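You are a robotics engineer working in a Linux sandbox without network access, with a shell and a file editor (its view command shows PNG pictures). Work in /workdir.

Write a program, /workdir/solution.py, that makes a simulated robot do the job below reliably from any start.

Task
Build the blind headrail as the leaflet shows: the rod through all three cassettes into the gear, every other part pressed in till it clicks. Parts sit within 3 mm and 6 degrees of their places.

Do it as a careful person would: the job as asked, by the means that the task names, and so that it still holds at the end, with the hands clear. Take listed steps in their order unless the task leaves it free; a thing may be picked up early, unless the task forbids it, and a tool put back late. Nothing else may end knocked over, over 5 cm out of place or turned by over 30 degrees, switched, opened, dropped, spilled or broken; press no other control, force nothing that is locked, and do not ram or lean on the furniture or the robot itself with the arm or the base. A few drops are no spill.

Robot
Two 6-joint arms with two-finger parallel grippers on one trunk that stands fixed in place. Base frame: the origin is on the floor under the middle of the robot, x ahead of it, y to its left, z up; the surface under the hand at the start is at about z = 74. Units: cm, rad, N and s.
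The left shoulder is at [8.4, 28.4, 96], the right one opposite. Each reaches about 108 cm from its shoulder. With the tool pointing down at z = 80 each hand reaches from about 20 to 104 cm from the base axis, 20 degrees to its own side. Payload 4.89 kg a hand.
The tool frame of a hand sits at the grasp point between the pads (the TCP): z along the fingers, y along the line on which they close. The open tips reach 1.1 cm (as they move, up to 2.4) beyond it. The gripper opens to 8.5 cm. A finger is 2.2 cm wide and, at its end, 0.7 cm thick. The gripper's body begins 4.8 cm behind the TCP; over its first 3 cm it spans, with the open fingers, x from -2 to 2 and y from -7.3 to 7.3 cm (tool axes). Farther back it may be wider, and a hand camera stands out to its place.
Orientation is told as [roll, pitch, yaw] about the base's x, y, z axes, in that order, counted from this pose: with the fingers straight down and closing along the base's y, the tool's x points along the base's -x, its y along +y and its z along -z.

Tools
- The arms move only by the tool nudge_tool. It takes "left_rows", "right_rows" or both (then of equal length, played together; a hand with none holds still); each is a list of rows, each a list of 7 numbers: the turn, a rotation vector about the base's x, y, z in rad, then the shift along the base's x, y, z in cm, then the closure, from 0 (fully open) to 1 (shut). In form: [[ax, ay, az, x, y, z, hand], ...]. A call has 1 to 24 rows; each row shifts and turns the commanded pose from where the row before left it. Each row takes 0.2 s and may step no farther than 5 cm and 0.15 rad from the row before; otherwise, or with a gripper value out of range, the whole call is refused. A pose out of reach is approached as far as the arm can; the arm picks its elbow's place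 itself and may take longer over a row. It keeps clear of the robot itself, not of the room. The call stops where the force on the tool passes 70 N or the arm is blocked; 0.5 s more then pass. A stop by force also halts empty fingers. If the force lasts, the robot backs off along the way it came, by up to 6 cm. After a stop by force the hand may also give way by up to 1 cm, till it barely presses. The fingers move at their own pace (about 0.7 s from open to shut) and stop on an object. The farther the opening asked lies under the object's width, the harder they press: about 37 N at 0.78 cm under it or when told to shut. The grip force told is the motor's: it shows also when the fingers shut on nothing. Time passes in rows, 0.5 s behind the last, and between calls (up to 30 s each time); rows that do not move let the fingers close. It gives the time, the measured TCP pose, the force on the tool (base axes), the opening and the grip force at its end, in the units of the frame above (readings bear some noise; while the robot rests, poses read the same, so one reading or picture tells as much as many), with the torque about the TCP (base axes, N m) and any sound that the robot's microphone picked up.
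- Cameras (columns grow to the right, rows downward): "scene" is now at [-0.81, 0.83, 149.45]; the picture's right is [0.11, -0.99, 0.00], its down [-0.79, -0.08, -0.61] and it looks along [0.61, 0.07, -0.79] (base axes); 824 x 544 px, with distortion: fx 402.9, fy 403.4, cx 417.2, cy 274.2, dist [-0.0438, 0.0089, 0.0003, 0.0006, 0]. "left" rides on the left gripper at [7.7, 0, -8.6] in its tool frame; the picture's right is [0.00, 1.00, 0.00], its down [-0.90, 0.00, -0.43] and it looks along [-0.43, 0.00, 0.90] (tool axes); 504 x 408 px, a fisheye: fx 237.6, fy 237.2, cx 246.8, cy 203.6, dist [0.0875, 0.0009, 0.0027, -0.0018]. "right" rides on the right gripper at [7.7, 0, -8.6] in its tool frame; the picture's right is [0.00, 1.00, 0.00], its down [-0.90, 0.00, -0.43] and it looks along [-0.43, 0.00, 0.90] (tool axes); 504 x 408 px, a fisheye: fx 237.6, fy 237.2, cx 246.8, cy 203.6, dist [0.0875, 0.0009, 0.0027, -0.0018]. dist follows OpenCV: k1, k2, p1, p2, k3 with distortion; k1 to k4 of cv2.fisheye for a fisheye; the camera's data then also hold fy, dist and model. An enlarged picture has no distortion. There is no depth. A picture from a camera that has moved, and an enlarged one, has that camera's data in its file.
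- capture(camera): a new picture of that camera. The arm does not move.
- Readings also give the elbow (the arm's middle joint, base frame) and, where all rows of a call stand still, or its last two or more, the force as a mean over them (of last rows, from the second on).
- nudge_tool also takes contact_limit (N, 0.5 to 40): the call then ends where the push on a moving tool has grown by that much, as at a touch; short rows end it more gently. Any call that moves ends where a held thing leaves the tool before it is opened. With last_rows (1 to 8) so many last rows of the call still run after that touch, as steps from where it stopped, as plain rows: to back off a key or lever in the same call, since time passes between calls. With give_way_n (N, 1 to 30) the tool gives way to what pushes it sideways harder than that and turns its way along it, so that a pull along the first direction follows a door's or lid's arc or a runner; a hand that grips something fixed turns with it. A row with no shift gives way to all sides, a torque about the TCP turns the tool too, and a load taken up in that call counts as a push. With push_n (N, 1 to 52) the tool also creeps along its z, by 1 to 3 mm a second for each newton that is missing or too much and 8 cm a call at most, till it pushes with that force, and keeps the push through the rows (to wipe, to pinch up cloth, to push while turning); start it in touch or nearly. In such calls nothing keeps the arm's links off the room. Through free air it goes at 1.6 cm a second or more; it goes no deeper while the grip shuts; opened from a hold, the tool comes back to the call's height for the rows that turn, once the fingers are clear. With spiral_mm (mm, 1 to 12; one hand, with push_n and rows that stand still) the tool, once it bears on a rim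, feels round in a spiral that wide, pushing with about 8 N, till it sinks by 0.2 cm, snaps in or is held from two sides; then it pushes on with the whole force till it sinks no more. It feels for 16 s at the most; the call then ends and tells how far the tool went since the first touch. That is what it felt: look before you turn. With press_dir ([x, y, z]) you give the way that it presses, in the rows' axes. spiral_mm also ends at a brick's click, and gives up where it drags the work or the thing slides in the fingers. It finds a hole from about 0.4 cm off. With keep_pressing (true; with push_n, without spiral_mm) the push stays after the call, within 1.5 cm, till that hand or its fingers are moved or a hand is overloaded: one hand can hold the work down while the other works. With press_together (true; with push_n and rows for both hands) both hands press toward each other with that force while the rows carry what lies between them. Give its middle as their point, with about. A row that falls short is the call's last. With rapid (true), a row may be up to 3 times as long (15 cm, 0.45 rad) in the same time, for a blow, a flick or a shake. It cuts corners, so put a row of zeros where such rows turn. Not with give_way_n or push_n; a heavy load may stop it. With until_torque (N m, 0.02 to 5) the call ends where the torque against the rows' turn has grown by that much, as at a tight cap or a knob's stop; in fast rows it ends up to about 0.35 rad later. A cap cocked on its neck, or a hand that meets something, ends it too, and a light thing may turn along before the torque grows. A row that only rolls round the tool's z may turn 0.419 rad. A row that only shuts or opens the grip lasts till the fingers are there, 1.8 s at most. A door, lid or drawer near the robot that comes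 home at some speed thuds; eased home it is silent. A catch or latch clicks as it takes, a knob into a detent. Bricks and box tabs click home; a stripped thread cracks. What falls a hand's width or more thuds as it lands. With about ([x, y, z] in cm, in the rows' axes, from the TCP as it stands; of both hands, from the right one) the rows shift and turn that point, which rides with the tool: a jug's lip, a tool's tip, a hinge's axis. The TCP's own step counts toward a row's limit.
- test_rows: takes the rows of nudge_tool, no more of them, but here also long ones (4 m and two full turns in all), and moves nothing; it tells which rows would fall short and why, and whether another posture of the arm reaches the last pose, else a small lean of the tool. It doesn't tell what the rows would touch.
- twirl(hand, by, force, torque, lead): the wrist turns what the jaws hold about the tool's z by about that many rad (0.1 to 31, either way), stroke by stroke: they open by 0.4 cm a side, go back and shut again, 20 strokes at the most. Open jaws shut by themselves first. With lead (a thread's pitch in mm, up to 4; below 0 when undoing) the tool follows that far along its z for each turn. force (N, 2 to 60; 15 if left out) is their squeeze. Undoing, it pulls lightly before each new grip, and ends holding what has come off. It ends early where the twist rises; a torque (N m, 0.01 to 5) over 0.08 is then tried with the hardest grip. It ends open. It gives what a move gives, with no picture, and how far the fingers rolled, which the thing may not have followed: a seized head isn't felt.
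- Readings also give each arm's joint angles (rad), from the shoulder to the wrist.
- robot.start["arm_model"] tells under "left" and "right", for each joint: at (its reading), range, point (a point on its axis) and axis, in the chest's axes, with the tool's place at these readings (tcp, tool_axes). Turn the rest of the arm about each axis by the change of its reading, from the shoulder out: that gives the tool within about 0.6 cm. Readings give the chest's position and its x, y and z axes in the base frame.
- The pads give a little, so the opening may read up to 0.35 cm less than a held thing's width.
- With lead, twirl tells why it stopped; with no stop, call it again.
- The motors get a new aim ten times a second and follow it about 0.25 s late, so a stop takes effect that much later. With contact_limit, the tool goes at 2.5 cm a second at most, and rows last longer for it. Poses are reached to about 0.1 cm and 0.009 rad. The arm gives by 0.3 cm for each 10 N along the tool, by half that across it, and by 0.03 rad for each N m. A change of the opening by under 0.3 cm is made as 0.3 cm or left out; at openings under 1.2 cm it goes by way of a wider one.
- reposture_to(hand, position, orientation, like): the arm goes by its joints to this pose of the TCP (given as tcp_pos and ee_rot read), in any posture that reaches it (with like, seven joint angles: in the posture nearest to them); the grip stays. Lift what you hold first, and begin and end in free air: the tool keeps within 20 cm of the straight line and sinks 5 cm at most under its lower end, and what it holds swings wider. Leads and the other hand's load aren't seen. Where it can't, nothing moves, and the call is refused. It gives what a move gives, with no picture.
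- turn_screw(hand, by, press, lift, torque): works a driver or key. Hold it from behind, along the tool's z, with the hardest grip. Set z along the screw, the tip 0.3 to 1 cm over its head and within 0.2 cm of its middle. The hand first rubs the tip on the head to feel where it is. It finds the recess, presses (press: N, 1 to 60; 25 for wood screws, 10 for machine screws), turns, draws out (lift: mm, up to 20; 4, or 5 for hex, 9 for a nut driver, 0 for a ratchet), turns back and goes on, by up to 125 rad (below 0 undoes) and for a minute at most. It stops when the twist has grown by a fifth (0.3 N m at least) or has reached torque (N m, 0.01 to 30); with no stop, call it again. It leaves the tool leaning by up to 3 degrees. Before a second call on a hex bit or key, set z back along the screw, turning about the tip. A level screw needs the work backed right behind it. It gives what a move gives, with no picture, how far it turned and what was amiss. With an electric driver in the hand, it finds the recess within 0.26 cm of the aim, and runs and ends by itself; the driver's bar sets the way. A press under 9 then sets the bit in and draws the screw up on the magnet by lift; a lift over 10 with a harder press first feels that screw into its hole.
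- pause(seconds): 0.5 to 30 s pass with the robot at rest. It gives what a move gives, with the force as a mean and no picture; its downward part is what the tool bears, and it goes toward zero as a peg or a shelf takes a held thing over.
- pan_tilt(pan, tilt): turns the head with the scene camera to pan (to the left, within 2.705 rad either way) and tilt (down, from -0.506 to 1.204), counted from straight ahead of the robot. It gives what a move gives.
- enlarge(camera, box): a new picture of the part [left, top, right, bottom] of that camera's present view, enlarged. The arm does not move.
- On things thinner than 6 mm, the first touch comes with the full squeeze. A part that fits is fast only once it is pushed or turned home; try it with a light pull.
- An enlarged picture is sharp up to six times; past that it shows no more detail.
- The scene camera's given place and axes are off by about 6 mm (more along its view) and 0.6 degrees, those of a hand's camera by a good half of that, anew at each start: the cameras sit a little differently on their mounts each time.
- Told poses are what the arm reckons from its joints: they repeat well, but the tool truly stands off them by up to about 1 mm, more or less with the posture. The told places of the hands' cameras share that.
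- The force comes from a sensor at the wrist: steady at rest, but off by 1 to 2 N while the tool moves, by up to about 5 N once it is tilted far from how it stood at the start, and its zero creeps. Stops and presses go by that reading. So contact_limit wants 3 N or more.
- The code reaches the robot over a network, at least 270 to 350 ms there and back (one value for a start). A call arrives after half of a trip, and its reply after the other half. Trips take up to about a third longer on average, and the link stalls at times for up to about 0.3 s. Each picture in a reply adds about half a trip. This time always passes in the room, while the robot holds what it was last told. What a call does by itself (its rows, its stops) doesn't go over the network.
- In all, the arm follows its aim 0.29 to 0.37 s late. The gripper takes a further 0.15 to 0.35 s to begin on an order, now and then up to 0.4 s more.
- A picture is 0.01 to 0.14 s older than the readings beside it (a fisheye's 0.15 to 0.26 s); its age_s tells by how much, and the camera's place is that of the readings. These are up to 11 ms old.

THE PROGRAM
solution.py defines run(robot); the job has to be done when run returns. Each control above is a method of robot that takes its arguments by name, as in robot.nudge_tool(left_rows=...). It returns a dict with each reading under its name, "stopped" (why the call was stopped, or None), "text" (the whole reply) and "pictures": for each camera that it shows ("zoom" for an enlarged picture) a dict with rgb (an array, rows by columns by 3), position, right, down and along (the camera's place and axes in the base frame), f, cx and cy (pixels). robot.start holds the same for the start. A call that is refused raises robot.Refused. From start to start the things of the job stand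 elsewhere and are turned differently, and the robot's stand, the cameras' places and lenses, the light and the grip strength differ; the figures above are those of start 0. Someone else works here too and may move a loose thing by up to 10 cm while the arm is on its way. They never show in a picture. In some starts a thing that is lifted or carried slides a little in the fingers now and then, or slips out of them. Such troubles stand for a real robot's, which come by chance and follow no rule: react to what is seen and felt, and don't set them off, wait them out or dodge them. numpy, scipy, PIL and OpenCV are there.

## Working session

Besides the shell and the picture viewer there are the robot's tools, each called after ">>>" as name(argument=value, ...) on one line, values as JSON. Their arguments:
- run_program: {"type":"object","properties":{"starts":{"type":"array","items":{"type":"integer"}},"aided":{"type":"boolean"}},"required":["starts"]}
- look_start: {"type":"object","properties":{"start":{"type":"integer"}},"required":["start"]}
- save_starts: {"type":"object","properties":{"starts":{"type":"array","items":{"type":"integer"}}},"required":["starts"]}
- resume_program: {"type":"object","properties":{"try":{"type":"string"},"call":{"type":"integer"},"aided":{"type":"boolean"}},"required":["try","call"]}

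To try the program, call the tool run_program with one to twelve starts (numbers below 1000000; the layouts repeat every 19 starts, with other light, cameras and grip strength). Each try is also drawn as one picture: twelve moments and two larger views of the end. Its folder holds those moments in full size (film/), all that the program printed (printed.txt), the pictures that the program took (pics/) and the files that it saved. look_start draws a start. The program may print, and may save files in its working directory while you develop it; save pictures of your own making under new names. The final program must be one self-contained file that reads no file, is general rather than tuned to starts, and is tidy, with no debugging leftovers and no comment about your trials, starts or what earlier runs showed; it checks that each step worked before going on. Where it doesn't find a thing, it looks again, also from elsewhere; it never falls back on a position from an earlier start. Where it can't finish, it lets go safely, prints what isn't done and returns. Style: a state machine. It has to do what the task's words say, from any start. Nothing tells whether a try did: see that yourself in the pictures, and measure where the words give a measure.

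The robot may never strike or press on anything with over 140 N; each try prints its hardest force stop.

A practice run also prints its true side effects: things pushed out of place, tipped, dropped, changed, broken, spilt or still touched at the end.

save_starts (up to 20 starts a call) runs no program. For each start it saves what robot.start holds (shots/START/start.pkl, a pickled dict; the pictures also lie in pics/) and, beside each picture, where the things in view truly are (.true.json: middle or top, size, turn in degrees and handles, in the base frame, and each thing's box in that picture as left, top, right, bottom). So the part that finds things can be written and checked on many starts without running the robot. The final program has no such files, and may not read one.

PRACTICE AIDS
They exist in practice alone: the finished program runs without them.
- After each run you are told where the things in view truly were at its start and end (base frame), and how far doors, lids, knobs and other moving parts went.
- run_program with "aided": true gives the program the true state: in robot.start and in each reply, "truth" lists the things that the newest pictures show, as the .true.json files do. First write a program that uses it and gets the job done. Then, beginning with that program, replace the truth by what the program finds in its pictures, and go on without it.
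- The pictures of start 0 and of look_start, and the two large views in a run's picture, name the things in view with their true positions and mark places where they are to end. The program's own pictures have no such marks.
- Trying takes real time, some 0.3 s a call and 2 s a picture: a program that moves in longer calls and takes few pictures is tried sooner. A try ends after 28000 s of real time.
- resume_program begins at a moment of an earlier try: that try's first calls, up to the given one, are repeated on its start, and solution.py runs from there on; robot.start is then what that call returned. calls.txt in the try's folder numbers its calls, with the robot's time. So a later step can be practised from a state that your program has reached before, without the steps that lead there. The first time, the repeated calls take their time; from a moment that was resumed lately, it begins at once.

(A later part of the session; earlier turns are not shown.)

```bash
cd /workdir && cat src/e_hand.py src/f_arm.py src/h_bench.py
```

```text
# ----------------------------------------------------------------------------------------------
# The hand and the arm: what room they take and which poses they reach.
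# ----------------------------------------------------------------------------------------------

DOWN = np.diag([-1.0, 1.0, -1.0])
FULL_OPENING = 8.5
PAD_HALF_WIDTH, PAD_THICKNESS, PAD_LENGTH = 1.1, 0.66, 3.75


def tip_reach(opening):
    """How far the fingertips stand beyond the TCP."""
    return float(np.sqrt(5.715 ** 2 - (opening / 2 - 0.6) ** 2) - 3.28)


def finger_boxes(opening):
    """Pads, their backings and the links, as boxes in the tool frame."""
    tip, y = tip_reach(opening), opening / 2
    one_side = [((-PAD_HALF_WIDTH, y, tip - PAD_LENGTH), (PAD_HALF_WIDTH, y + PAD_THICKNESS, tip)),
                ((-0.8, y + 0.5, tip - 4.2), (0.8, y + 1.3, tip - 0.65)),
                ((-1.8, y, tip - 6.0), (1.8, y + 3.0, tip - 3.9))]
    return one_side + [((a[0], -b[1], a[2]), (b[0], -a[1], b[2])) for a, b in one_side]


def hand_blind(opening):
    """Boxes in the tool frame that cover what the hand hides from its own camera."""
    boxes = finger_boxes(opening) + [((-2.1, -7.5, -9.0), (2.1, 7.5, -4.5))]
    return [(np.subtract(low, 0.12), np.add(high, 0.12)) for low, high in boxes]


def spheres_in(box, spacing, radius):
    axes = [np.linspace(a, b, int(np.ceil((b - a) / spacing)) + 1) for a, b in zip(*box)]
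    points = np.array(list(itertools.product(*axes)))
    return np.column_stack([points, np.full(len(points), radius)])


@functools.lru_cache(maxsize=None)
def hand_spheres(opening):
    """Spheres (x, y, z, r) in the tool frame that cover the hand, with room to spare."""
    parts = [spheres_in(box, (0.7, 0.8, 1.5)[k % 3], (0.0, 0.05, 0.5)[k % 3])
             for k, box in enumerate(finger_boxes(opening))]
    parts += [spheres_in(((-0.6, -5.9, -7.5), (0.6, 5.9, -6.2)), 1.5, 2.0),
              spheres_in(((0, 0, -14.0), (0, 0, -10.5)), 1.5, 4.8),
              spheres_in(((-4.6, -0.8, -11.4), (-4.6, 0.8, -9.1)), 1.2, 1.9),
              spheres_in(((5.0, 0, -11.5), (6.5, 0, -11.5)), 1.5, 1.8),
              np.array([[8.2, 0, -10.0, 2.9]])]
    return np.vstack(parts)


def placed(T, spheres):
    return np.column_stack([apply(T, spheres[:, :3]), spheres[:, 3]])


@dataclass
class Obstacle:
    pose: np.ndarray
    box: tuple
    margin: float = 0.0


def clearance(spheres, obstacles, enough=3.0):
    """The least gap between spheres and obstacles, up to enough."""
    middle = spheres[:, :3].mean(0)
    extent = (np.linalg.norm(spheres[:, :3] - middle, axis=1) + spheres[:, 3]).max()
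    gap = enough
    for o in obstacles:
        if box_distance(middle, o.pose, o.box) - extent - o.margin < gap:
            gaps = box_distance(spheres[:, :3], o.pose, o.box) - spheres[:, 3]
            gap = min(gap, gaps.min() - o.margin)
    return gap


def tool_rotation(yaw, lean=0.0):
    """Fingers down, turned by yaw; lean (degrees) tips the hand toward its camera's side."""
    return rot(Z, yaw) @ rot(Y, -lean) @ DOWN


def between(A, B, long_way=False, shift=2.0, turn=0.1):
    """Poses from A (left out) to B: the lean and the turn about the vertical change evenly."""
    leans, yaws = [], []
    for T in (A, B):
        lean = aligning(-Z, T[:3, 2])
        leans.append(rotvec(lean))
        yaws.append(heading(-(lean.T @ T[:3, 0])))
    spin = (yaws[1] - yaws[0] + 180) % 360 - 180
    if long_way:
        spin -= np.copysign(360, spin)
    amount = np.hypot(np.radians(spin), np.linalg.norm(leans[1] - leans[0]))
    n = int(max(np.linalg.norm(B[:3, 3] - A[:3, 3]) / shift, amount / turn)) + 1
    return [pose(cv2.Rodrigues(leans[0] + t * (leans[1] - leans[0]))[0]
                 @ tool_rotation(yaws[0] + t * spin), A[:3, 3] + t * (B[:3, 3] - A[:3, 3]))
            for t in np.arange(1, n + 1) / n]


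class Linkage:
    """Closed-form kinematics of an arm in the posture (elbow up) that it starts in."""

    def __init__(self, model, chest):
        point, axis = np.array(model["point"]) + chest, np.array(model["axis"])
        tcp, side = np.array(model["tcp"]) + chest, axis[1]
        self.base = np.array([*point[0, :2], point[1, 2]])
        wrist = point[5] + axis[5] * ((point[6] - point[5]) @ axis[5])
        self.offset = (wrist - self.base) @ side
        self.upper, self.fore = (np.linalg.norm(np.cross(point[j] - point[i], side))
                                 for i, j in ((1, 3), (3, 4)))
        self.link = np.linalg.norm(wrist - point[5])
        self.tool = np.linalg.norm(tcp - wrist)
        self.roll_limit = np.degrees(min(np.abs(model["range"][6]))) - 3

    def posture(self, T):
        """The wrist's roll (degrees) and spheres round forearm and wrist; None if out of reach."""
        z = T[:3, 2]
        wrist = T[:3, 3] - self.tool * z
        flat = (wrist - self.base)[:2]
        if np.linalg.norm(flat) < 24:
            return None
        pan = heading(flat) - np.degrees(np.arcsin(self.offset / np.linalg.norm(flat)))
        out, side = rot(Z, pan)[:, :2].T
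        link = unit(np.cross(z, side))
        knuckle = wrist - self.link * link
        u, v = (knuckle - self.base) @ out, knuckle[2] - self.base[2]
        span = np.hypot(u, v)
        roll = np.degrees(np.arctan2(np.cross(-link, T[:3, 0]) @ z, -link @ T[:3, 0]))
        if (not 23 < span < self.upper + self.fore - 1.5 or abs(z @ side) > 0.93
                or abs(roll) > self.roll_limit or link @ out < 0.3):
            return None
        rise = np.arctan2(v, u) + np.arccos((self.upper ** 2 + span ** 2 - self.fore ** 2)
                                            / (2 * self.upper * span))
        elbow = self.base + self.upper * (np.cos(rise) * out + np.sin(rise) * Z)
        forearm_end = knuckle - self.offset * side
        inward = np.sign(self.offset) * side
        bones = [(elbow, forearm_end, 9), (forearm_end - 2 * inward, knuckle, 5),
                 (knuckle - 2 * link, wrist, 4), (wrist - 3 * z, wrist + 7 * z, 4)]
        points = np.vstack([np.linspace(a, b, n) for a, b, n in bones])
        return roll, np.column_stack([points, np.full(len(points), 5.8)])



class Trouble(Exception):
    """A step didn't go as planned."""


def enlarge(robot, name, lens, camera, points):
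    """Enlarges the box that the points take in a camera's plain picture."""
    q = apply(inv(camera), points)
    q[:, 2] = np.maximum(q[:, 2], 1.0)
    matrix = np.array([[lens["f"], 0, lens["cx"]], [0, lens.get("fy", lens["f"]), lens["cy"]], [0, 0, 1]])
    project = cv2.fisheye.projectPoints if lens.get("model") == "fisheye" else cv2.projectPoints
    distortion = np.array(lens.get("dist", np.zeros(4)), float)
    uv = project(q[None], np.zeros(3), np.zeros(3), matrix, distortion)[0].reshape(-1, 2)
    size = np.array(np.shape(lens["rgb"])[1::-1])
    low = np.clip(uv.min(0), 0, size - 40)
    high = np.clip(uv.max(0), low + 40, size)
    return robot.enlarge(camera=name, box=[int(v) for v in (*low, *high)])["pictures"]["zoom"]


class Head:
    """The scene camera."""

    def __init__(self, robot):
        self.robot, self.lens, self.correction = robot, None, np.eye(4)

    def turn_to(self, pan, tilt):
        self.robot.pan_tilt(pan=pan, tilt=tilt)
        self.lens = self.robot.capture(camera="scene")["pictures"]["scene"]

    def look(self, points):
        picture = enlarge(self.robot, "scene", self.lens, camera_pose(self.lens), points)
        return View(picture, self.correction)

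    def overview(self):
        rows, columns = np.shape(self.lens["rgb"])[:2]
        reply = self.robot.enlarge(camera="scene", box=[40, 0, columns - 40, rows - 44])
        return View(reply["pictures"]["zoom"], self.correction)

    def tiles(self, board):
        """Close views that together cover the board and the table round it."""
        return [self.look(apply(board, corners(((x0, y0, -0.9), (x1, y1, 3.1)))))
                for y0, y1 in ((-21, 9), (3, 38)) for x0, x1 in ((15, 58), (-21, 21), (-58, -15))]


class Arm:
    """One arm with its hand and camera. aim is the pose that it was last told to take."""

    def __init__(self, robot, name):
        self.robot, self.name = robot, name
        start = robot.start
        self.linkage = Linkage(start["arm_model"][name], np.array(start["chest position"]))
        self.read(start)
        self.aim = self.pose
        self.asked_opening = self.opening
        self.lens = start["pictures"][name]
        self.mount = inv(self.pose) @ camera_pose(self.lens)
        self.correction = np.eye(4)
        self.home = pose(DOWN, (42, np.copysign(47, self.linkage.base[1]), 104))
        self.load = np.zeros((0, 4))
        self.clicked = False

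    def read(self, reply):
        R = Rotation.from_euler("xyz", reply[self.name + "_ee_rot"]).as_matrix() @ DOWN
        self.pose = pose(R, reply[self.name + "_tcp_pos"])
        self.opening = reply[self.name + "_grip_width"]
        self.force = np.array(reply[self.name + "_wrist_force"])

    def rows(self, poses):
        closure = float(np.clip(1 - self.asked_opening / FULL_OPENING, 0, 1))
        return [[*map(float, rotvec(B @ inv(A))), *map(float, B[:3, 3] - A[:3, 3]), closure]
                for A, B in zip([self.aim] + poses, poses)]

    def follow(self, poses, **options):
        """Goes through the poses, one a row. Returns why it stopped early, or None."""
        for first in range(0, len(poses), 24):
            start, chunk = self.aim, poses[first:first + 24]
            reply = self.robot.nudge_tool(**{self.name + "_rows": self.rows(chunk)}, **options)
            self.read(reply)
            heard = reply["text"].lower().partition("heard")[2]
            self.clicked |= "snap" in heard or "click" in heard
            self.aim = chunk[-1]
            give = 1.6 + 0.05 * np.linalg.norm(self.force)
            astray = distance(self.pose, self.aim) > give or turn_between(self.pose, self.aim) > 6
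            if reply["stopped"] or astray:
                self.aim = self.pose
                if "row's line" in (reply["stopped"] or "") and turn_between(start, chunk[-1]) < 1e-3:
                    way = unit(chunk[-1][:3, 3] - start[:3, 3])
                    self.aim = shifted(start, way * (way @ (self.pose - start)[:3, 3]))
                return reply["stopped"] or "it fell short"
        return None

    def move(self, goal, step=1.5, **options):
        """Goes straight to a pose, by step cm a row."""
        poses = between(self.aim, goal, shift=step, turn=min(0.1, 0.1 * step))
        return self.follow(poses + [goal], **options)

    def go(self, goal, step=1.5):
        """Like move, through what should be free air."""
        stopped = self.move(goal, step)
        if stopped and "left the tool" in stopped and not len(self.load):
            stopped = self.move(goal, step)
        if stopped:
            raise Trouble(f"the {self.name} hand was stopped: {stopped}")

    def steer(self, goal, step=0.15, limit=4, point=np.zeros(3)):
        """A careful move that brings a point of the tool frame exactly. True if it met something.

        The arm doesn't make very small turns, so those are made up for by a shift."""
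        self.aim = shifted(self.aim, 0.6 * (self.pose - self.aim)[:3, 3])
        if turn_between(self.pose, goal) < 0.5:
            goal = pose(self.aim[:3, :3], apply(goal, point) - self.pose[:3, :3] @ point)
        else:
            self.aim = self.aim @ twist([0, 0, 0, *rotvec(inv(self.aim) @ self.pose) / 2])
        return self.move(goal, step, contact_limit=limit) is not None

    def press(self, lowest, most):
        """Comes down to a touch and presses ever harder: till a click, so many N or this height."""
        rest = self.force
        self.move(shifted(self.aim, (lowest - self.aim[2, 3]) * Z), 0.15, contact_limit=5)
        for _ in range(30):
            push = self.force - rest
            if self.clicked or push[2] > most or self.pose[2, 3] < lowest:
                break
            step = 0.012 * push * (1, 1, 0) - 0.25 * Z
            self.follow([shifted(self.aim, share * step) for share in (0.5, 1, 1)])
        self.move(shifted(self.aim, (self.pose - self.aim)[2, 3] * Z), 0.5)

    def set_opening(self, opening):
        if abs(opening - self.asked_opening) > 0.05:
            self.asked_opening = opening
            self.follow([self.aim] * 3)

    def carry(self, box, hold):
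        """Notes the room that a held thing takes; hold is its pose in the tool frame."""
        self.load = placed(hold, spheres_in(box, 0.9, 0.1))

    def let_go(self, opening):
        self.set_opening(min(opening, FULL_OPENING))
        self.load = np.zeros((0, 4))

    def room(self, T, obstacles, opening=None):
        """The gap that the arm leaves at a pose, as it is or with an empty hand so far open."""
        posture = self.linkage.posture(T)
        if posture is None:
            return -np.inf
        if opening is None:
            spheres = np.vstack([hand_spheres(round(self.opening, 1)), self.load])
        else:
            spheres = hand_spheres(round(opening, 1))
        return min(clearance(posture[1], obstacles), clearance(placed(T, spheres), obstacles))

    def can_follow(self, poses, obstacles, gap):
        postures = [self.linkage.posture(T) for T in poses]
        if any(p is None for p in postures):
            return False
        if np.abs(np.diff([p[0] for p in postures])).max(initial=0) > 90:
            return False
        return all(self.room(T, obstacles) >= gap for T in poses)

    def accepts(self, poses):
        """Asks the robot whether it would keep clear of itself."""
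        picks = np.unique(np.linspace(0, len(poses) - 1, min(len(poses), 24)).round().astype(int))
        try:
            reply = self.robot.test_rows(**{self.name + "_rows": self.rows([poses[i] for i in picks])})
        except self.robot.Refused:
            return False
        return "would fall short" not in reply["text"]

    def route(self, goal, obstacles, then=()):
        """A clear way to the goal, as one pose a row, or None. The poses of then must work too."""
        start = self.aim
        gap = min(1.5, self.room(goal, obstacles) - 0.1, self.room(start, obstacles) - 0.1)
        if not np.isfinite(gap):
            return None
        stride = np.clip(2 * gap + 0.7, 1.5, 3.5)
        hub = self.linkage.base * (1, 0.35, 1) + (46, 0, 0)
        ways = [[]]
        for height in max(start[2, 3], goal[2, 3]) + np.array([0, 3, 7, 14]):
            a, b = (shifted(T, (height - T[2, 3]) * Z) for T in (start, goal))
            ways += [[a, b], [a, pose(goal[:3, :3], a[:3, 3]), b], [a, pose(start[:3, :3], b[:3, 3]), b],
                     [a] + [pose(T[:3, :3], [*hub[:2], height]) for T in (start, goal)] + [b]]
        refusals = 0
        for way, long_way in itertools.product(ways, (False, True)):
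            stops = [start] + way + [goal]
            legs = [between(A, B, long_way and turn_between(A, B) > 1, stride, 0.125)
                    for A, B in zip(stops, stops[1:]) if not np.allclose(A, B)]
            poses = [T for leg in legs for T in leg + leg[-1:]] or [goal]
            if refusals < 8 and self.can_follow([start] + poses, obstacles, gap):
                if self.accepts(poses + list(then)):
                    return poses
                refusals += 1
        return None

    def travel(self, goal, obstacles, then=()):
        """Goes to the goal by a clear way. False if there is none."""
        poses = self.route(goal, obstacles, then)
        if poses is None:
            return False
        stopped = self.follow(poses)
        if stopped:
            raise Trouble(f"the {self.name} hand was stopped on its way: {stopped}")
        self.aim = pose(self.aim[:3, :3], (self.aim[:3, 3] + self.pose[:3, 3]) / 2)
        return True

    def vantage(self, target, yaw, lean, away):
        """The pose from which the camera looks at a point, from so far away."""
        R = tool_rotation(yaw, lean)
        return pose(R, target - R @ apply(self.mount, away * Z))

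    def look(self, points):
        """An enlarged picture of the part of the view that holds the points."""
        picture = enlarge(self.robot, self.name, self.lens, self.pose @ self.mount, points)
        view = View(picture, self.correction)
        view.tool = view.told @ inv(self.mount)
        view.blinds.append((view.tool, hand_blind(self.opening)))
        return view


# ----------------------------------------------------------------------------------------------
# What is known of the bench, and the ways to pick a part up and to put it down.
# ----------------------------------------------------------------------------------------------

APPROACH, LIFT = 6.0, 6.5
CHANNEL_BOX = ((-CHANNEL_HALF_LENGTH, -1.8, 0), (CHANNEL_HALF_LENGTH, 1.8, 3.4))
ROD_BOX = ROD.solid[0]
ROD_RUN_UP = ((CHANNEL_HALF_LENGTH, -3.0, -1.0), (53.0, 3.0, 6.0))
WALLS = [((-90, -60, -75), (-70, 100, 120)), ((-90, 61, -75), (90, 80, 120))]


class Bench:
    """The poses of the board, the leaflet, the channel, the loose rod and the loose parts."""

    def __init__(self):
        self.board = self.leaflet = self.channel = self.rod = None
        self.loose = []
        self.rail, self.rail_boxes = CHANNEL, [CHANNEL_BOX]

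    def mount(self, shape, box, offset):
        self.rail = self.rail.joined(shape, offset)
        self.rail_boxes.append(np.add(box, offset))

    def level(self, T):
        """A pose laid flat on the board."""
        return pose(rot(Z, heading(T[:3, 0])), [*T[:2, 3], self.board[2, 3]])

    def sheet(self, depth):
        """The pose and the box of the leaflet."""
        width, height = LEAFLET_SIZE
        return (self.leaflet @ pose(rot(Y, LEAFLET_LEAN)),
                ((-0.3, -width / 2, 0), (depth, width / 2, height)))

    def blinds(self):
        return [(self.channel, self.rail_boxes), (self.sheet(0.3)[0], [self.sheet(0.3)[1]])]

    def known(self):
        """(pose, box) of all that isn't a loose part."""
        found = [(T, box) for T, boxes in self.blinds() for box in boxes]
        found += [(self.board, box) for box in ROD_RESTS]
        return found + ([] if self.rod is None else [(self.rod, ROD_BOX)])

    def things(self, without=None):
        """The obstacles on the table and round it."""
        found = [Obstacle(self.board, box, 0.25) for box in ROD_RESTS + WALLS]
        found.append(Obstacle(*self.sheet(9.0), 0.8))
        if without is not CHANNEL:
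            found += [Obstacle(self.channel, box, 0.1) for box in self.rail_boxes]
        if self.rod is not None and without is not ROD:
            found.append(Obstacle(self.rod, ROD_BOX, 0.25))
        return found + [Obstacle(p.pose, p.kind.box, 0.1 if p.sure else 0.3)
                        for p in self.loose if p is not without]

    def obstacles(self, without=None):
        if self.board is None:
            return [Obstacle(pose(), ((25, -100, 0), (130, 100, TABLE_HEIGHT + 8)))]
        x, y = BOARD_HALF + 0.3
        return self.things(without) + [
            Obstacle(self.board, ((-66, -21, -75), (66, 61, -BOARD_THICKNESS))),
            Obstacle(self.board, ((-x, -y, -1), (x, y, 0)))]

    def free_spots(self, near, without=None):
        """Level places with room for a part, the handiest first."""
        spots = apply(self.board, grid((0, 10, 1), (56, 22), 2.0))
        things = self.things(without) + [Obstacle(self.channel, ROD_RUN_UP)]
        room = np.min([box_distance(spots, o.pose, o.box) - o.margin for o in things], axis=0)
        good = (room > 4.5) & np.array([abs(rim_gap(self.board, s)[0]) > 3.9 for s in spots])
        cost = (np.linalg.norm(spots - near, axis=1) - 6 * np.minimum(room, 8)
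                + 0.7 * np.linalg.norm(spots - self.channel[:3, 3], axis=1))
        chosen = []
        for spot in spots[good][cost[good].argsort()]:
            if len(chosen) < 14 and all(np.linalg.norm(spot - other) > 5 for other in chosen):
                chosen.append(spot)
        return chosen


@dataclass(eq=False)
class Grasp:
    """A way to hold a part. tool: the tool's pose in the part's frame."""
    tool: np.ndarray
    width: float
    opening: float


def grasp_at(tips, approach, closing, width, gap):
    R = np.column_stack([np.cross(closing, approach), closing, approach])
    return Grasp(pose(R, tips - approach * tip_reach(width)), width, width + 2 * gap)


def mounting_grasps(kind):
    """From above, by the sides, with the tips above the channel's walls."""
    return [grasp_at(kind.grip_shift * X + (kind.half[2] - share * kind.grip_depth) * Z,
                     -Z, side * Y, kind.grip_width, gap)
            for gap in (0.9, 0.5, 0.3) for share in (1.0, 0.75)
            for side in ((-1, 1) if kind.two_way else (-1,))]


def moving_grasps(kind, up, to):
    """Grasps on a part whose axis up points upward, that can put it down with the axis to upward."""
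    if up @ to > 0.5:
        closings = [np.roll(up, k) for k in (1, 2)]
        ways = [(c, np.cross(c, up), lean) for lean in (0, 20, -20, 38, -38) for c in closings]
    else:
        ways = [(np.cross(up, to), to, lean) for lean in (38, 45, 52, 31, 59)]
    grasps = []
    for gap, depth, (closing, toward, lean) in itertools.product(
            (0.9, 0.5, 0.3), (0.6, 0.3, 0.0, -0.3, -0.6, -1.0), ways):
        approach = -(np.cos(np.radians(lean)) * up + np.sin(np.radians(lean)) * toward)
        overlap = depth + (kind.half / np.maximum(np.abs(approach), 1e-3)).min()
        if overlap > 0.7 and not (kind is CLIP and abs(closing @ Z) > 0.5):
            width = 2 * abs(kind.half @ closing)
            sides = sorted((-1, 1), key=lambda side: -side * np.cross(closing, approach) @ toward)
            grasps += [grasp_at(depth * approach, approach, side * closing, width, gap) for side in sides]
    return grasps


def backed_off(T, way=APPROACH):
    return shifted(T, -way * T[:3, 2])


def has_room(arm, T, grasp, obstacles):
    """Whether the hand can come to T and leave it, open along its fingers and shut straight up."""
    checks = [(T, grasp.width, 0.15), (T, grasp.opening, 0.15), (backed_off(T), grasp.opening, 0.8)]
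    checks += [(backed_off(T, way), grasp.opening, 0.15) for way in (1.5, 3.5)]
    checks += [(shifted(T, up * Z), grasp.width, 0.15) for up in (1.5, 3.5, LIFT)]
    return all(arm.room(at, obstacles, opening) >= gap for at, opening, gap in checks)


def direct_steps(part):
    """(axis to stand on top, grasps) for what brings a part nearer to its seat; None: mount it."""
    if part.up @ Z > 0.5:
        return [(None, mounting_grasps(part.kind))]
    tops = [Z] if part.up @ Z > -0.5 else [X, -X, Y, -Y] if part.kind in (CLIP, PLUG) else [Y, -Y]
    return [(to, moving_grasps(part.kind, part.up, to)) for to in tops]


def placings(bench, arm, part, grasp, to):
    """Poses in which the arm can put a part down so that it can go on with it, the handiest first."""
    obstacles = bench.obstacles(part)
    R = standing_on(to)
    for spot in bench.free_spots(part.place, part):
        height = ground(bench.board, spot) + part.kind.drop(R)
        poses = [pose(rot(Z, yaw) @ R, [*spot[:2], height]) for yaw in range(0, 360, 30)]
        for T in sorted(poses, key=lambda T: turn_between(T @ grasp.tool, DOWN)
                        + turn_between(T @ grasp.tool, part.pose @ grasp.tool)):
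            if has_room(arm, T @ grasp.tool, grasp, obstacles) and any(
                    has_room(arm, T @ g.tool, g, obstacles)
                    for _, grasps in direct_steps(Part(part.kind, T, 1.0))
                    for g in grasps[:len(grasps) // 3]):
                yield T


def picks(bench, arms, part, aside):
    """(arm, grasp, axis to stand on top) for each way to go on with a part, the best first."""
    obstacles = bench.obstacles(part)
    steps = [] if aside else direct_steps(part)
    for to, grasps in steps + [(part.up, moving_grasps(part.kind, part.up, part.up))]:
        misses = 0
        for grasp, arm in itertools.product(grasps, arms):
            if misses < 12 and has_room(arm, part.pose @ grasp.tool, grasp, obstacles):
                if to is None or next(placings(bench, arm, part, grasp, to), None) is not None:
                    yield arm, grasp, to
                else:
                    misses += 1
```

```bash
cd /workdir && cat src/g_find.py
```

```text
# ----------------------------------------------------------------------------------------------
# Finding things in pictures.
# ----------------------------------------------------------------------------------------------

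LEVEL = np.array([1.0, 1.0, 0.03, 0.002, 0.002, 0.1])
LOOSE = np.array([1.0, 1.0, 0.6, 0.15, 0.15, 0.2])
ON_BOARD = np.array([0.5, 0.5, 0.08, 0.002, 0.002, 0.03])
IN_HAND = np.array([0.4, 0.1, 0.4, 0.005, 0.12, 0.005])
UNMOVED = np.array([0.04, 0.04, 0.04, 0.005, 0.008, 0.005])
UNTURNED = np.array([0.2, 0.1, 0.2, 0.005, 0.008, 0.005])


@dataclass(eq=False)
class Part:
    """A loose part. score: how well it was seen; sure: a hand's camera has told how it lies."""
    kind: Kind
    pose: np.ndarray
    score: float
    sure: bool = False

    @property
    def place(self):
        return self.pose[:3, 3]

    @property
    def up(self):
        """Its own axis that points upward."""
        return nearest_axis(self.pose[2, :3])


def outline(view, T, box, grow=0):
    """A mask of where a box shows in the view."""
    mask = np.zeros(view.rgb.shape[:2], np.uint8)
    hull = cv2.convexHull(np.clip(view.project(apply(T, corners(box))), -1e4, 1e4).astype(np.int32))
    cv2.fillConvexPoly(mask, hull, 1)
    if grow:
        cv2.polylines(mask, [hull], True, 1, int(2 * grow))
    return mask > 0


def find_board(view):
    centre = (56, 0, TABLE_HEIGHT + BOARD_THICKNESS)
    seeds = [pose(rot(Z, yaw), centre) for yaw in np.arange(-114, -65, 1.5)]
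    score, T = search(view, BOARD, seeds, grid(np.zeros(3), (22, 24), 0.8), 0.8)[0]
    T = refine([view], BOARD, T, [1, 1, 0.01, 1e-4, 1e-4, 0.03], (0.6, 0.4, 0.3))
    return T if score > 0.55 else None


def find_channel(view, rail, near, turn):
    """The rough pose of the channel, turned by up to so many degrees from near."""
    seeds = [turned(near, Z, yaw) for yaw in np.arange(-turn, turn + 1, 1.5)]
    score, T = search(view, rail, seeds, grid(np.zeros(3), (15, 25), 0.4), 0.4)[0]
    return refine([view], rail, T, LEVEL, (0.4, 0.3)) if score > 0.45 else None


def find_leaflet(view, board):
    behind = board @ pose(rot(Z, 90), (0, 28, -BOARD_THICKNESS))
    seeds = [turned(behind, Z, yaw) for yaw in np.arange(-40, 41, 2)]
    T = search(view, LEAFLET, seeds, grid(np.zeros(3), (16, 30), 0.7), 0.7)[0][1]
    return refine([view], LEAFLET, T, [1, 1, 0.2, 0.005, 0.1, 0.05], (1.0, 0.6, 0.4))


def shows_dots(view, T):
    """Whether both dark dots show on a clip at this pose, or else its top is turned away."""
    if angle(view.eye - T[:3, 3], T[:3, 2]) > 72:
        return True
    ring = np.array([rot(Z, a) @ (0.5 * X) for a in range(0, 360, 45)])
    spots = np.array([np.vstack([np.zeros(3), ring]) + (0, y, 0.83) for y in (-0.8, 0.8)])
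    brightness = sample(view.smooth, view.project(apply(T, spots))).mean(2)
    return (brightness[:, 0] < 0.92 * np.percentile(brightness[:, 1:], 20, axis=1)).all()


def looks_like(view, kind, T):
    """Whether the view has the kind's colours where a part at this pose would be."""
    inside = outline(view, T, (-0.8 * kind.half, 0.8 * kind.half))
    if inside.sum() < 20:
        return False
    if kind.colour in ("blue", "red"):
        return (view.colours[kind.colour][inside] > 0.2).mean() > 0.45
    if max((view.colours[c][inside] > 0.45).mean() for c in ("blue", "red")) > 0.3:
        return False
    if kind.colour == "grey":
        return shows_dots(view, T)
    around = outline(view, T, kind.box, 1.5 * view.scale(T[:3, 3])) & ~outline(view, T, kind.box)
    brightness = view.smooth.mean(2)
    return np.percentile(brightness[inside], 35) < 0.8 * np.percentile(brightness[around], 60)


def rim_gap(board, place):
    """How far a place is outside the board (inside: below 0), and the way outward."""
    local = apply(inv(board), place)[:2]
    axis = (np.abs(local) - BOARD_HALF).argmax()
    return abs(local[axis]) - BOARD_HALF[axis], board[:3, axis] * np.sign(local[axis])


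def ground(board, place):
    return board[2, 3] - BOARD_THICKNESS * (rim_gap(board, place)[0] > 0)


def resting_poses(kind, ups, place, board, yaw_step):
    """The ways in which a part may lie at a place: flat, or leaning over the board's rim."""
    gap, outward = rim_gap(board, place)
    slopes, level = [np.eye(3)], ground(board, place)
    if abs(gap) < 3.5:
        slopes += [rot(np.cross(Z, outward), lean) for lean in (12, 23)]
        level = board[2, 3] - BOARD_THICKNESS / 2
    poses = []
    for up in ups:
        R = standing_on(up)
        full = 180 if kind is PLUG or (kind.two_way and abs(up @ Z) > 0.9) else 360
        poses += [pose(slope @ rot(Z, yaw) @ R, [*place[:2], level + kind.drop(R)])
                  for slope in slopes for yaw in np.arange(0, full, yaw_step)]
    return poses


def distinct(found, count, degrees):
    """The first poses of a sorted list that differ in their turn."""
    kept = []
    for _, T in found:
        if len(kept) < count and all(turn_between(T, other) > degrees for other in kept):
            kept.append(T)
    return kept


def find_near(view, kind, ups, place, board, spread=None):
    """The poses of a part that best fit the view near a place, the best first."""
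    seeds = resting_poses(kind, ups, place, board, 12)
    found = search(view, kind.shape, seeds, grid(np.zeros(3), 2.25, 0.25), 0.25)
    if spread is None:
        spread = LOOSE if abs(rim_gap(board, place)[0]) < 3.5 else LEVEL
    poses = [refine([view], kind.shape, T, spread, (0.35, 0.25, 0.15, 0.1))
             for T in distinct([f for f in found[:40] if f[0] > 0.42], 6, 11)]
    poses = [T for T in poses if looks_like(view, kind, T)]
    if kind in (GEAR, CASSETTE):
        poses += [T @ pose(rot(X, 180)) for T in poses]
    return sorted(poses, key=lambda T: -merit([view], kind.shape, T))


def find_again(view, shape, T, reach, turn, spread):
    """The pose of a thing that should lie within reach (cm) and turn (degrees) of T."""
    seeds = [turned(T, Z, yaw) for yaw in np.linspace(-turn, turn, 7)]
    best = search(view, shape, seeds, grid(np.zeros(3), reach, reach / 10), reach / 10)[0][1]
    return max((refine([view], shape, start, spread) for start in (T, best)),
               key=lambda found: merit([view], shape, found))


def settle(view, kind, T, board):
    """The pose made level, if the part seems to lie flat on the table or the board."""
    up = max((T[:3, :3] @ axis for axis in (*kind.ups, *np.eye(3), *-np.eye(3))), key=lambda up: up[2])
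    R = aligning(up, Z) @ T[:3, :3]
    height = ground(board, T[:3, 3]) + kind.drop(R)
    if angle(up, Z) > 4 or abs(T[2, 3] - height) > 0.35:
        return T
    level = pose(R, view.on_plane(view.project(T[:3, 3]), height))
    return refine([view], kind.shape, level, LEVEL, (0.15, 0.1, 0.07))


def plug_merit(view, T):
    """The plug has few edges, so how well it covers what is red counts too."""
    red, mask = view.colours["red"] > 0.15, outline(view, T, PLUG.box)
    covered = (red & mask).sum() / max((red | mask).sum(), 1)
    return 60 * support([view], PLUG.shape, T) + 100 * covered + 100 * min(covered, 0.85)


def find_held(view, shape, T):
    """The pose of a held part, which may have slid and turned between the pads."""
    x, y, z = view.tool[:3, :3].T
    seeds = [turned(T, y, swing) for swing in range(-48, 49, 4)]
    shifts = grid(np.zeros(3), 1.8, 0.15)[:, :2] @ (x, z)
    guesses = [(T, UNMOVED, 1.0), (T, UNTURNED, 0.7), (T, IN_HAND, 0.3)]
    guesses += [(start, IN_HAND, 0.0) for start in distinct(search(view, shape, seeds, shifts, 0.15), 5, 3)]
    bonus, found = 6 + 0.05 * len(view.edges(shape, T)[0]), []
    for start, spread, likely in guesses:
        fit = refine([view], shape, start, spread, (0.3, 0.2, 0.12, 0.07)[spread is UNMOVED:], view.tool)
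        score = plug_merit(view, fit) if shape is PLUG.shape else merit([view], shape, fit)
        found.append((score + likely * bonus, fit))
    return max(found, key=lambda item: item[0])[1]


def find_rail(view, rail, T):
    """The pose of the channel in a close view; None if it isn't near T."""
    rail = rail.joined(RIBS, np.zeros(3))
    marks = rail.crosswise()
    found = find_again(view, rail, T, 1.0, 2.4, ON_BOARD)
    along = found[:3, 0]
    found = shifted(found, along * (along @ (T - found)[:3, 3]))
    shift = max(np.arange(-1.2, 1.21, 0.06), key=lambda d: merit([view], marks, shifted(found, d * along)) - 8 * abs(d))
    T = refine([view], rail, shifted(found, shift * along), ON_BOARD, (0.15, 0.1, 0.06))
    return T if support([view], rail, T) > 0.45 and support([view], marks, T) > 0.25 else None


def floor_darkness(views, channel, end):
    """How much darker the channel's floor is at one end (-1 or 1) than farther in."""
    ratios = []
    for view in views:
        levels = []
        for x in (16.9, 14.9):
            points = grid((end * x, 0, FLOOR_TOP), (0.6, 1.0), 0.1)
            free = ~hidden_by(apply(inv(channel), view.eye), points, CHANNEL.boxes)
            points = apply(channel, points[free])
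            points = points[view.shows(points)]
            if len(points) > 40:
                levels.append(np.median(sample(view.smooth, view.project(points))) + 5)
        if len(levels) == 2:
            ratios.append(np.log(levels[1] / levels[0]))
    return float(np.median(ratios)) if ratios else 0.0


def label_evidence(views, T):
    """Above 0 if the views show lettering on top of a gear at this pose, below 0 if it is bare."""
    xs, ys = np.meshgrid(np.linspace(-1.25, -0.85, 5), np.linspace(-1.15, 1.15, 60), indexing="ij")
    points = apply(T, np.dstack([xs, ys, np.full_like(xs, 2.29)]))
    total = 0.0
    for view in views:
        if angle(view.eye - points[2, 30], T[:3, 2]) < 68 and view.shows(points[2]).all():
            rows = sample(view.smooth, view.project(points)).mean(2)
            ripple = np.std(rows - cv2.blur(rows, (15, 1))) / (rows.mean() + 10)
            total += np.clip(400 * (ripple - 0.07), -25, 25)
    return total


def chamfer_evidence(views, T):
    """Above 0 if the plug's lower end at this pose is the one that shows cut corners."""
    x, y, z = PLUG.half - 0.02
    cut = apply(T, [(along, side * (y - c), end * (z - PLUG_CHAMFER + c)) for along in (-x, x)
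                    for side in (-1, 1) for end in (-1, 1) for c in (0, PLUG_CHAMFER)])
    redness = {-1: [], 1: []}
    for view, end, side in itertools.product(views, redness, (-1, 1)):
        hull = cv2.convexHull(view.project(cut).astype(np.float32))
        edge = np.array([(along, side * (y - 0.02), end * (z - 0.02)) for along in np.linspace(-x, x, 12)])
        edge = edge[view.shows(apply(T, edge))]
        uv, inner = view.project(apply(T, edge)), view.project(apply(T, 0.9 * edge))
        for at, inside in zip(uv, inner):
            beyond = -cv2.pointPolygonTest(hull, tuple(map(float, at)), True) / view.scale(T[:3, 3])
            red, full = sample(view.colours["red"], np.array([at, inside]))
            if beyond > 0.025 and full > 0.1:
                redness[end].append(np.clip(red / full, 0, 1))
    count = min(map(len, redness.values()))
    return 100 * float(np.mean(redness[1]) - np.mean(redness[-1])) * min(count / 3, 1) if count else 0.0


def way_up(views, kind, T):
    """The pose or its upside-down double, whichever the views show, and how sure that is."""
    if kind is CLIP:
        return T, np.inf
    flipped = T @ pose(rot(X, 180))
    if kind is PLUG:
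        lead = chamfer_evidence(views, T)
    else:
        lead = merit(views, kind.shape, T) - merit(views, kind.shape, flipped)
    if kind is GEAR:
        lead += label_evidence(views, T) - label_evidence(views, flipped)
    return (T if lead >= 0 else flipped), abs(lead)


def peaks(image, blur, apart, floor):
    """Pixels, some way apart, that cover all places where the blurred picture is above floor."""
    image = cv2.GaussianBlur(image.astype(np.float32), (0, 0), blur)
    found = []
    while image.max() > floor:
        found.append(np.array(cv2.minMaxLoc(image)[3]))
        cv2.circle(image, tuple(map(int, found[-1])), int(apart), 0, -1)
    return found


def hints(view, height, masked):
    """Where a view suggests a part: (colour, place) each. masked: (pose, box) of known things."""
    scale = view.scale(view.on_plane(view.centre, height))
    free = np.ones(view.rgb.shape[:2], bool)
    for T, box in masked:
        free &= ~outline(view, T, box, 0.25 * scale)
    found = []
    for colour in ("blue", "red"):
        mask = view.colours[colour] > 0.25
        found += [(colour, uv) for uv in peaks(mask & free, scale, 3 * scale, 0.5)]
        mask = cv2.erode((view.colours[colour] > 0.45).astype(np.uint8), np.ones((5, 5)))
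        free &= cv2.dilate(mask, np.ones((13, 13))) == 0
    brightness = np.log(view.smooth.mean(2) + 8)
    filled = cv2.morphologyEx(brightness, cv2.MORPH_CLOSE, np.ones((int(7.5 * scale),) * 2))
    dark = np.minimum(filled - brightness, 0.6) * free
    found += [("dark", uv) for uv in peaks(dark, 1.2 * scale, 4 * scale, 0.2)]
    maps = np.maximum(view.edge_maps(2) - 0.35, 0)[:, :-1, :-1]
    maps = [cv2.GaussianBlur(m * cv2.resize(free.astype(np.float32), m.shape[::-1]), (0, 0), 0.6 * scale)
            for m in maps]
    crossing = np.sort(maps, axis=0)[:-3].sum(0)
    found += [("grey", 2 * uv) for uv in peaks(crossing, 0.2 * scale, 1.3 * scale, 0.035)]
    return [(colour, view.on_plane(uv, height)) for colour, uv in found]


def best_view(views, place):
    """The view that has the place farthest from its border."""
    def inside(view):
        uv = view.project(place)
        return np.minimum(uv, view.size - uv).min() / view.scale(place)

    return max(views, key=inside)


def still_there(views, part):
    view, shape = best_view(views, part.place), part.kind.shape
    T = refine([view], shape, part.pose, [0.3, 0.3, 0.1, 0.03, 0.03, 0.05], (0.35, 0.25, 0.15))
    return (distance(T, part.pose) < 0.6 and support([view], shape, T) > 0.5
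            and looks_like(view, part.kind, T))


def find_parts(views, board, masked, kinds, any_side):
    """All loose parts of these kinds that the views show, the clearest first."""
    found, tried = [], []
    for view in views:
        for (colour, place), kind in itertools.product(hints(view, board[2, 3] + 1, masked), kinds):
            if (colour != kind.colour or not on_table(board, place)
                    or any(k is kind and np.linalg.norm(place - p) < 1.0 for k, p in tried)):
                continue
            tried.append((kind, place))
            best = best_view(views, place)
            ups = kind.ups if any_side or kind is not CLIP else kind.ups[:1]
            found += [Part(kind, T, support([best], kind.shape, T))
                      for T in find_near(best, kind, ups, place, board)[:1]]
    parts = []
    for part in sorted(found, key=lambda p: -p.score):
        if part.score > 0.5 and not any(overlap(part, other) for other in parts):
            parts.append(part)
    return parts


def on_table(board, place):
    x, y, _ = apply(inv(board), place)
    return abs(x) < 63 and -21 < y < 50


def overlap(a, b):
    return min(box_distance(p.place, q.pose, q.kind.box) - 0.8 * p.kind.half.min()
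               for p, q in ((a, b), (b, a))) < 0


def find_rod(views, board):
    """The pose of the rod, from the brass that the views show; None if there is too little."""
    height = board[2, 3] + 1.4
    points = []
    for view in views:
        rows, columns = np.nonzero(view.colours["brass"][::2, ::2] > 0.3)
        points.append(view.on_plane(2.0 * np.column_stack([columns, rows]), height)[:, :2])
    points = np.unique(np.round(np.vstack(points) / 0.25), axis=0) * 0.25
    if len(points) < 40:
        return None
    best = None
    for yaw in np.arange(-90, 90, 1.0):
        along, across = (points @ rot(Z, yaw)[:2, :2]).T
        counts, bounds = np.histogram(across, np.arange(across.min(), across.max() + 1, 0.3))
        counts = np.convolve(counts, [1, 1, 1], "same")
        if best is None or counts.max() > best[0]:
            middle = bounds[counts.argmax()] + 0.15
            best = counts.max(), yaw, middle, np.sort(along[np.abs(across - middle) < 0.6])
    _, yaw, middle, along = best
    covered = np.searchsorted(along, along + 2 * ROD_HALF_LENGTH + 0.5) - np.arange(len(along))
    along = along[covered.argmax():][:covered.max()]
    if along[-1] - along[0] < 20:
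        return None
    T = pose(rot(Z, yaw), rot(Z, yaw) @ [(along[0] + along[-1]) / 2, middle, height])
    return refine(views, ROD, T, [1, 0.3, 0.03, 0.002, 0.002, 0.02], (0.5, 0.3, 0.2), T)


def slide_rod(view, T, reach):
    """The rod's pose moved along its axis to where the view shows its brass and its edges."""
    step = 0.05
    spare = round(reach / step)
    xs = (np.arange(-spare, round(2 * ROD_HALF_LENGTH / step) + spare) + 0.5) * step - ROD_HALF_LENGTH
    points = apply(T, np.outer(xs, X))
    side = unit(np.cross(T[:3, 0], view.eye - T[:3, 3]))
    uv = view.project(points + np.linspace(-0.55, 0.55, 23)[:, None, None] * side)
    brass = np.sort(sample(view.colours["brass"], uv[5:-5]), axis=0)[-3]
    brightness = np.log(sample(view.smooth, uv).mean(2) + 8)
    glare = brightness[9:-9].max(0) - np.maximum(brightness[0], brightness[-1])
    votes = view.shows(points) * np.clip(np.maximum(brass - 0.2, glare - 0.5), -0.1, 0.1)
    sums = np.convolve(votes, np.ones(len(xs) - 2 * spare), "valid")
    shifts = np.arange(-spare, spare + 1)
    return shifted(T, shifts[(sums - 0.01 * np.abs(shifts)).argmax()] * step * T[:3, 0])


def find_held_rod(own, scene, T):
    """The pose of the held rod, which may have slid and swung between the pads."""
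    x, y, z = own.tool[:3, :3].T
    grip = own.tool[:3, 3] + 2.0 * z
    seeds = [pose(None, grip) @ pose(rot(y, swing)) @ pose(None, -grip) @ T for swing in np.arange(-15, 15.1, 0.5)]
    start = search(scene, ROD, seeds, np.outer(np.arange(-1.0, 1.01, 0.1), z), 0.1)[0][1]
    poses = [refine([own, scene], ROD, slide_rod(scene, first, 5.0), [0.2, 0.08, 0.2, 0.002, 0.02, 0.003],
                    (0.25, 0.15, 0.1), own.tool) for first in (T, start)]
    best = max(poses, key=lambda found: merit([scene], ROD, found))
    ends = apply(inv(T) @ best, np.outer((-1, 1), ROD_HALF_LENGTH * X))
    if np.abs(ends[:, 2]).max() > 0.45:
        return best
    unturned = T @ pose(None, ends.mean(0) * X)
    return refine([own], ROD, unturned, [0.01, 0.04, 0.005, 0.001, 0.001, 0.002], (0.2, 0.1), own.tool)
```

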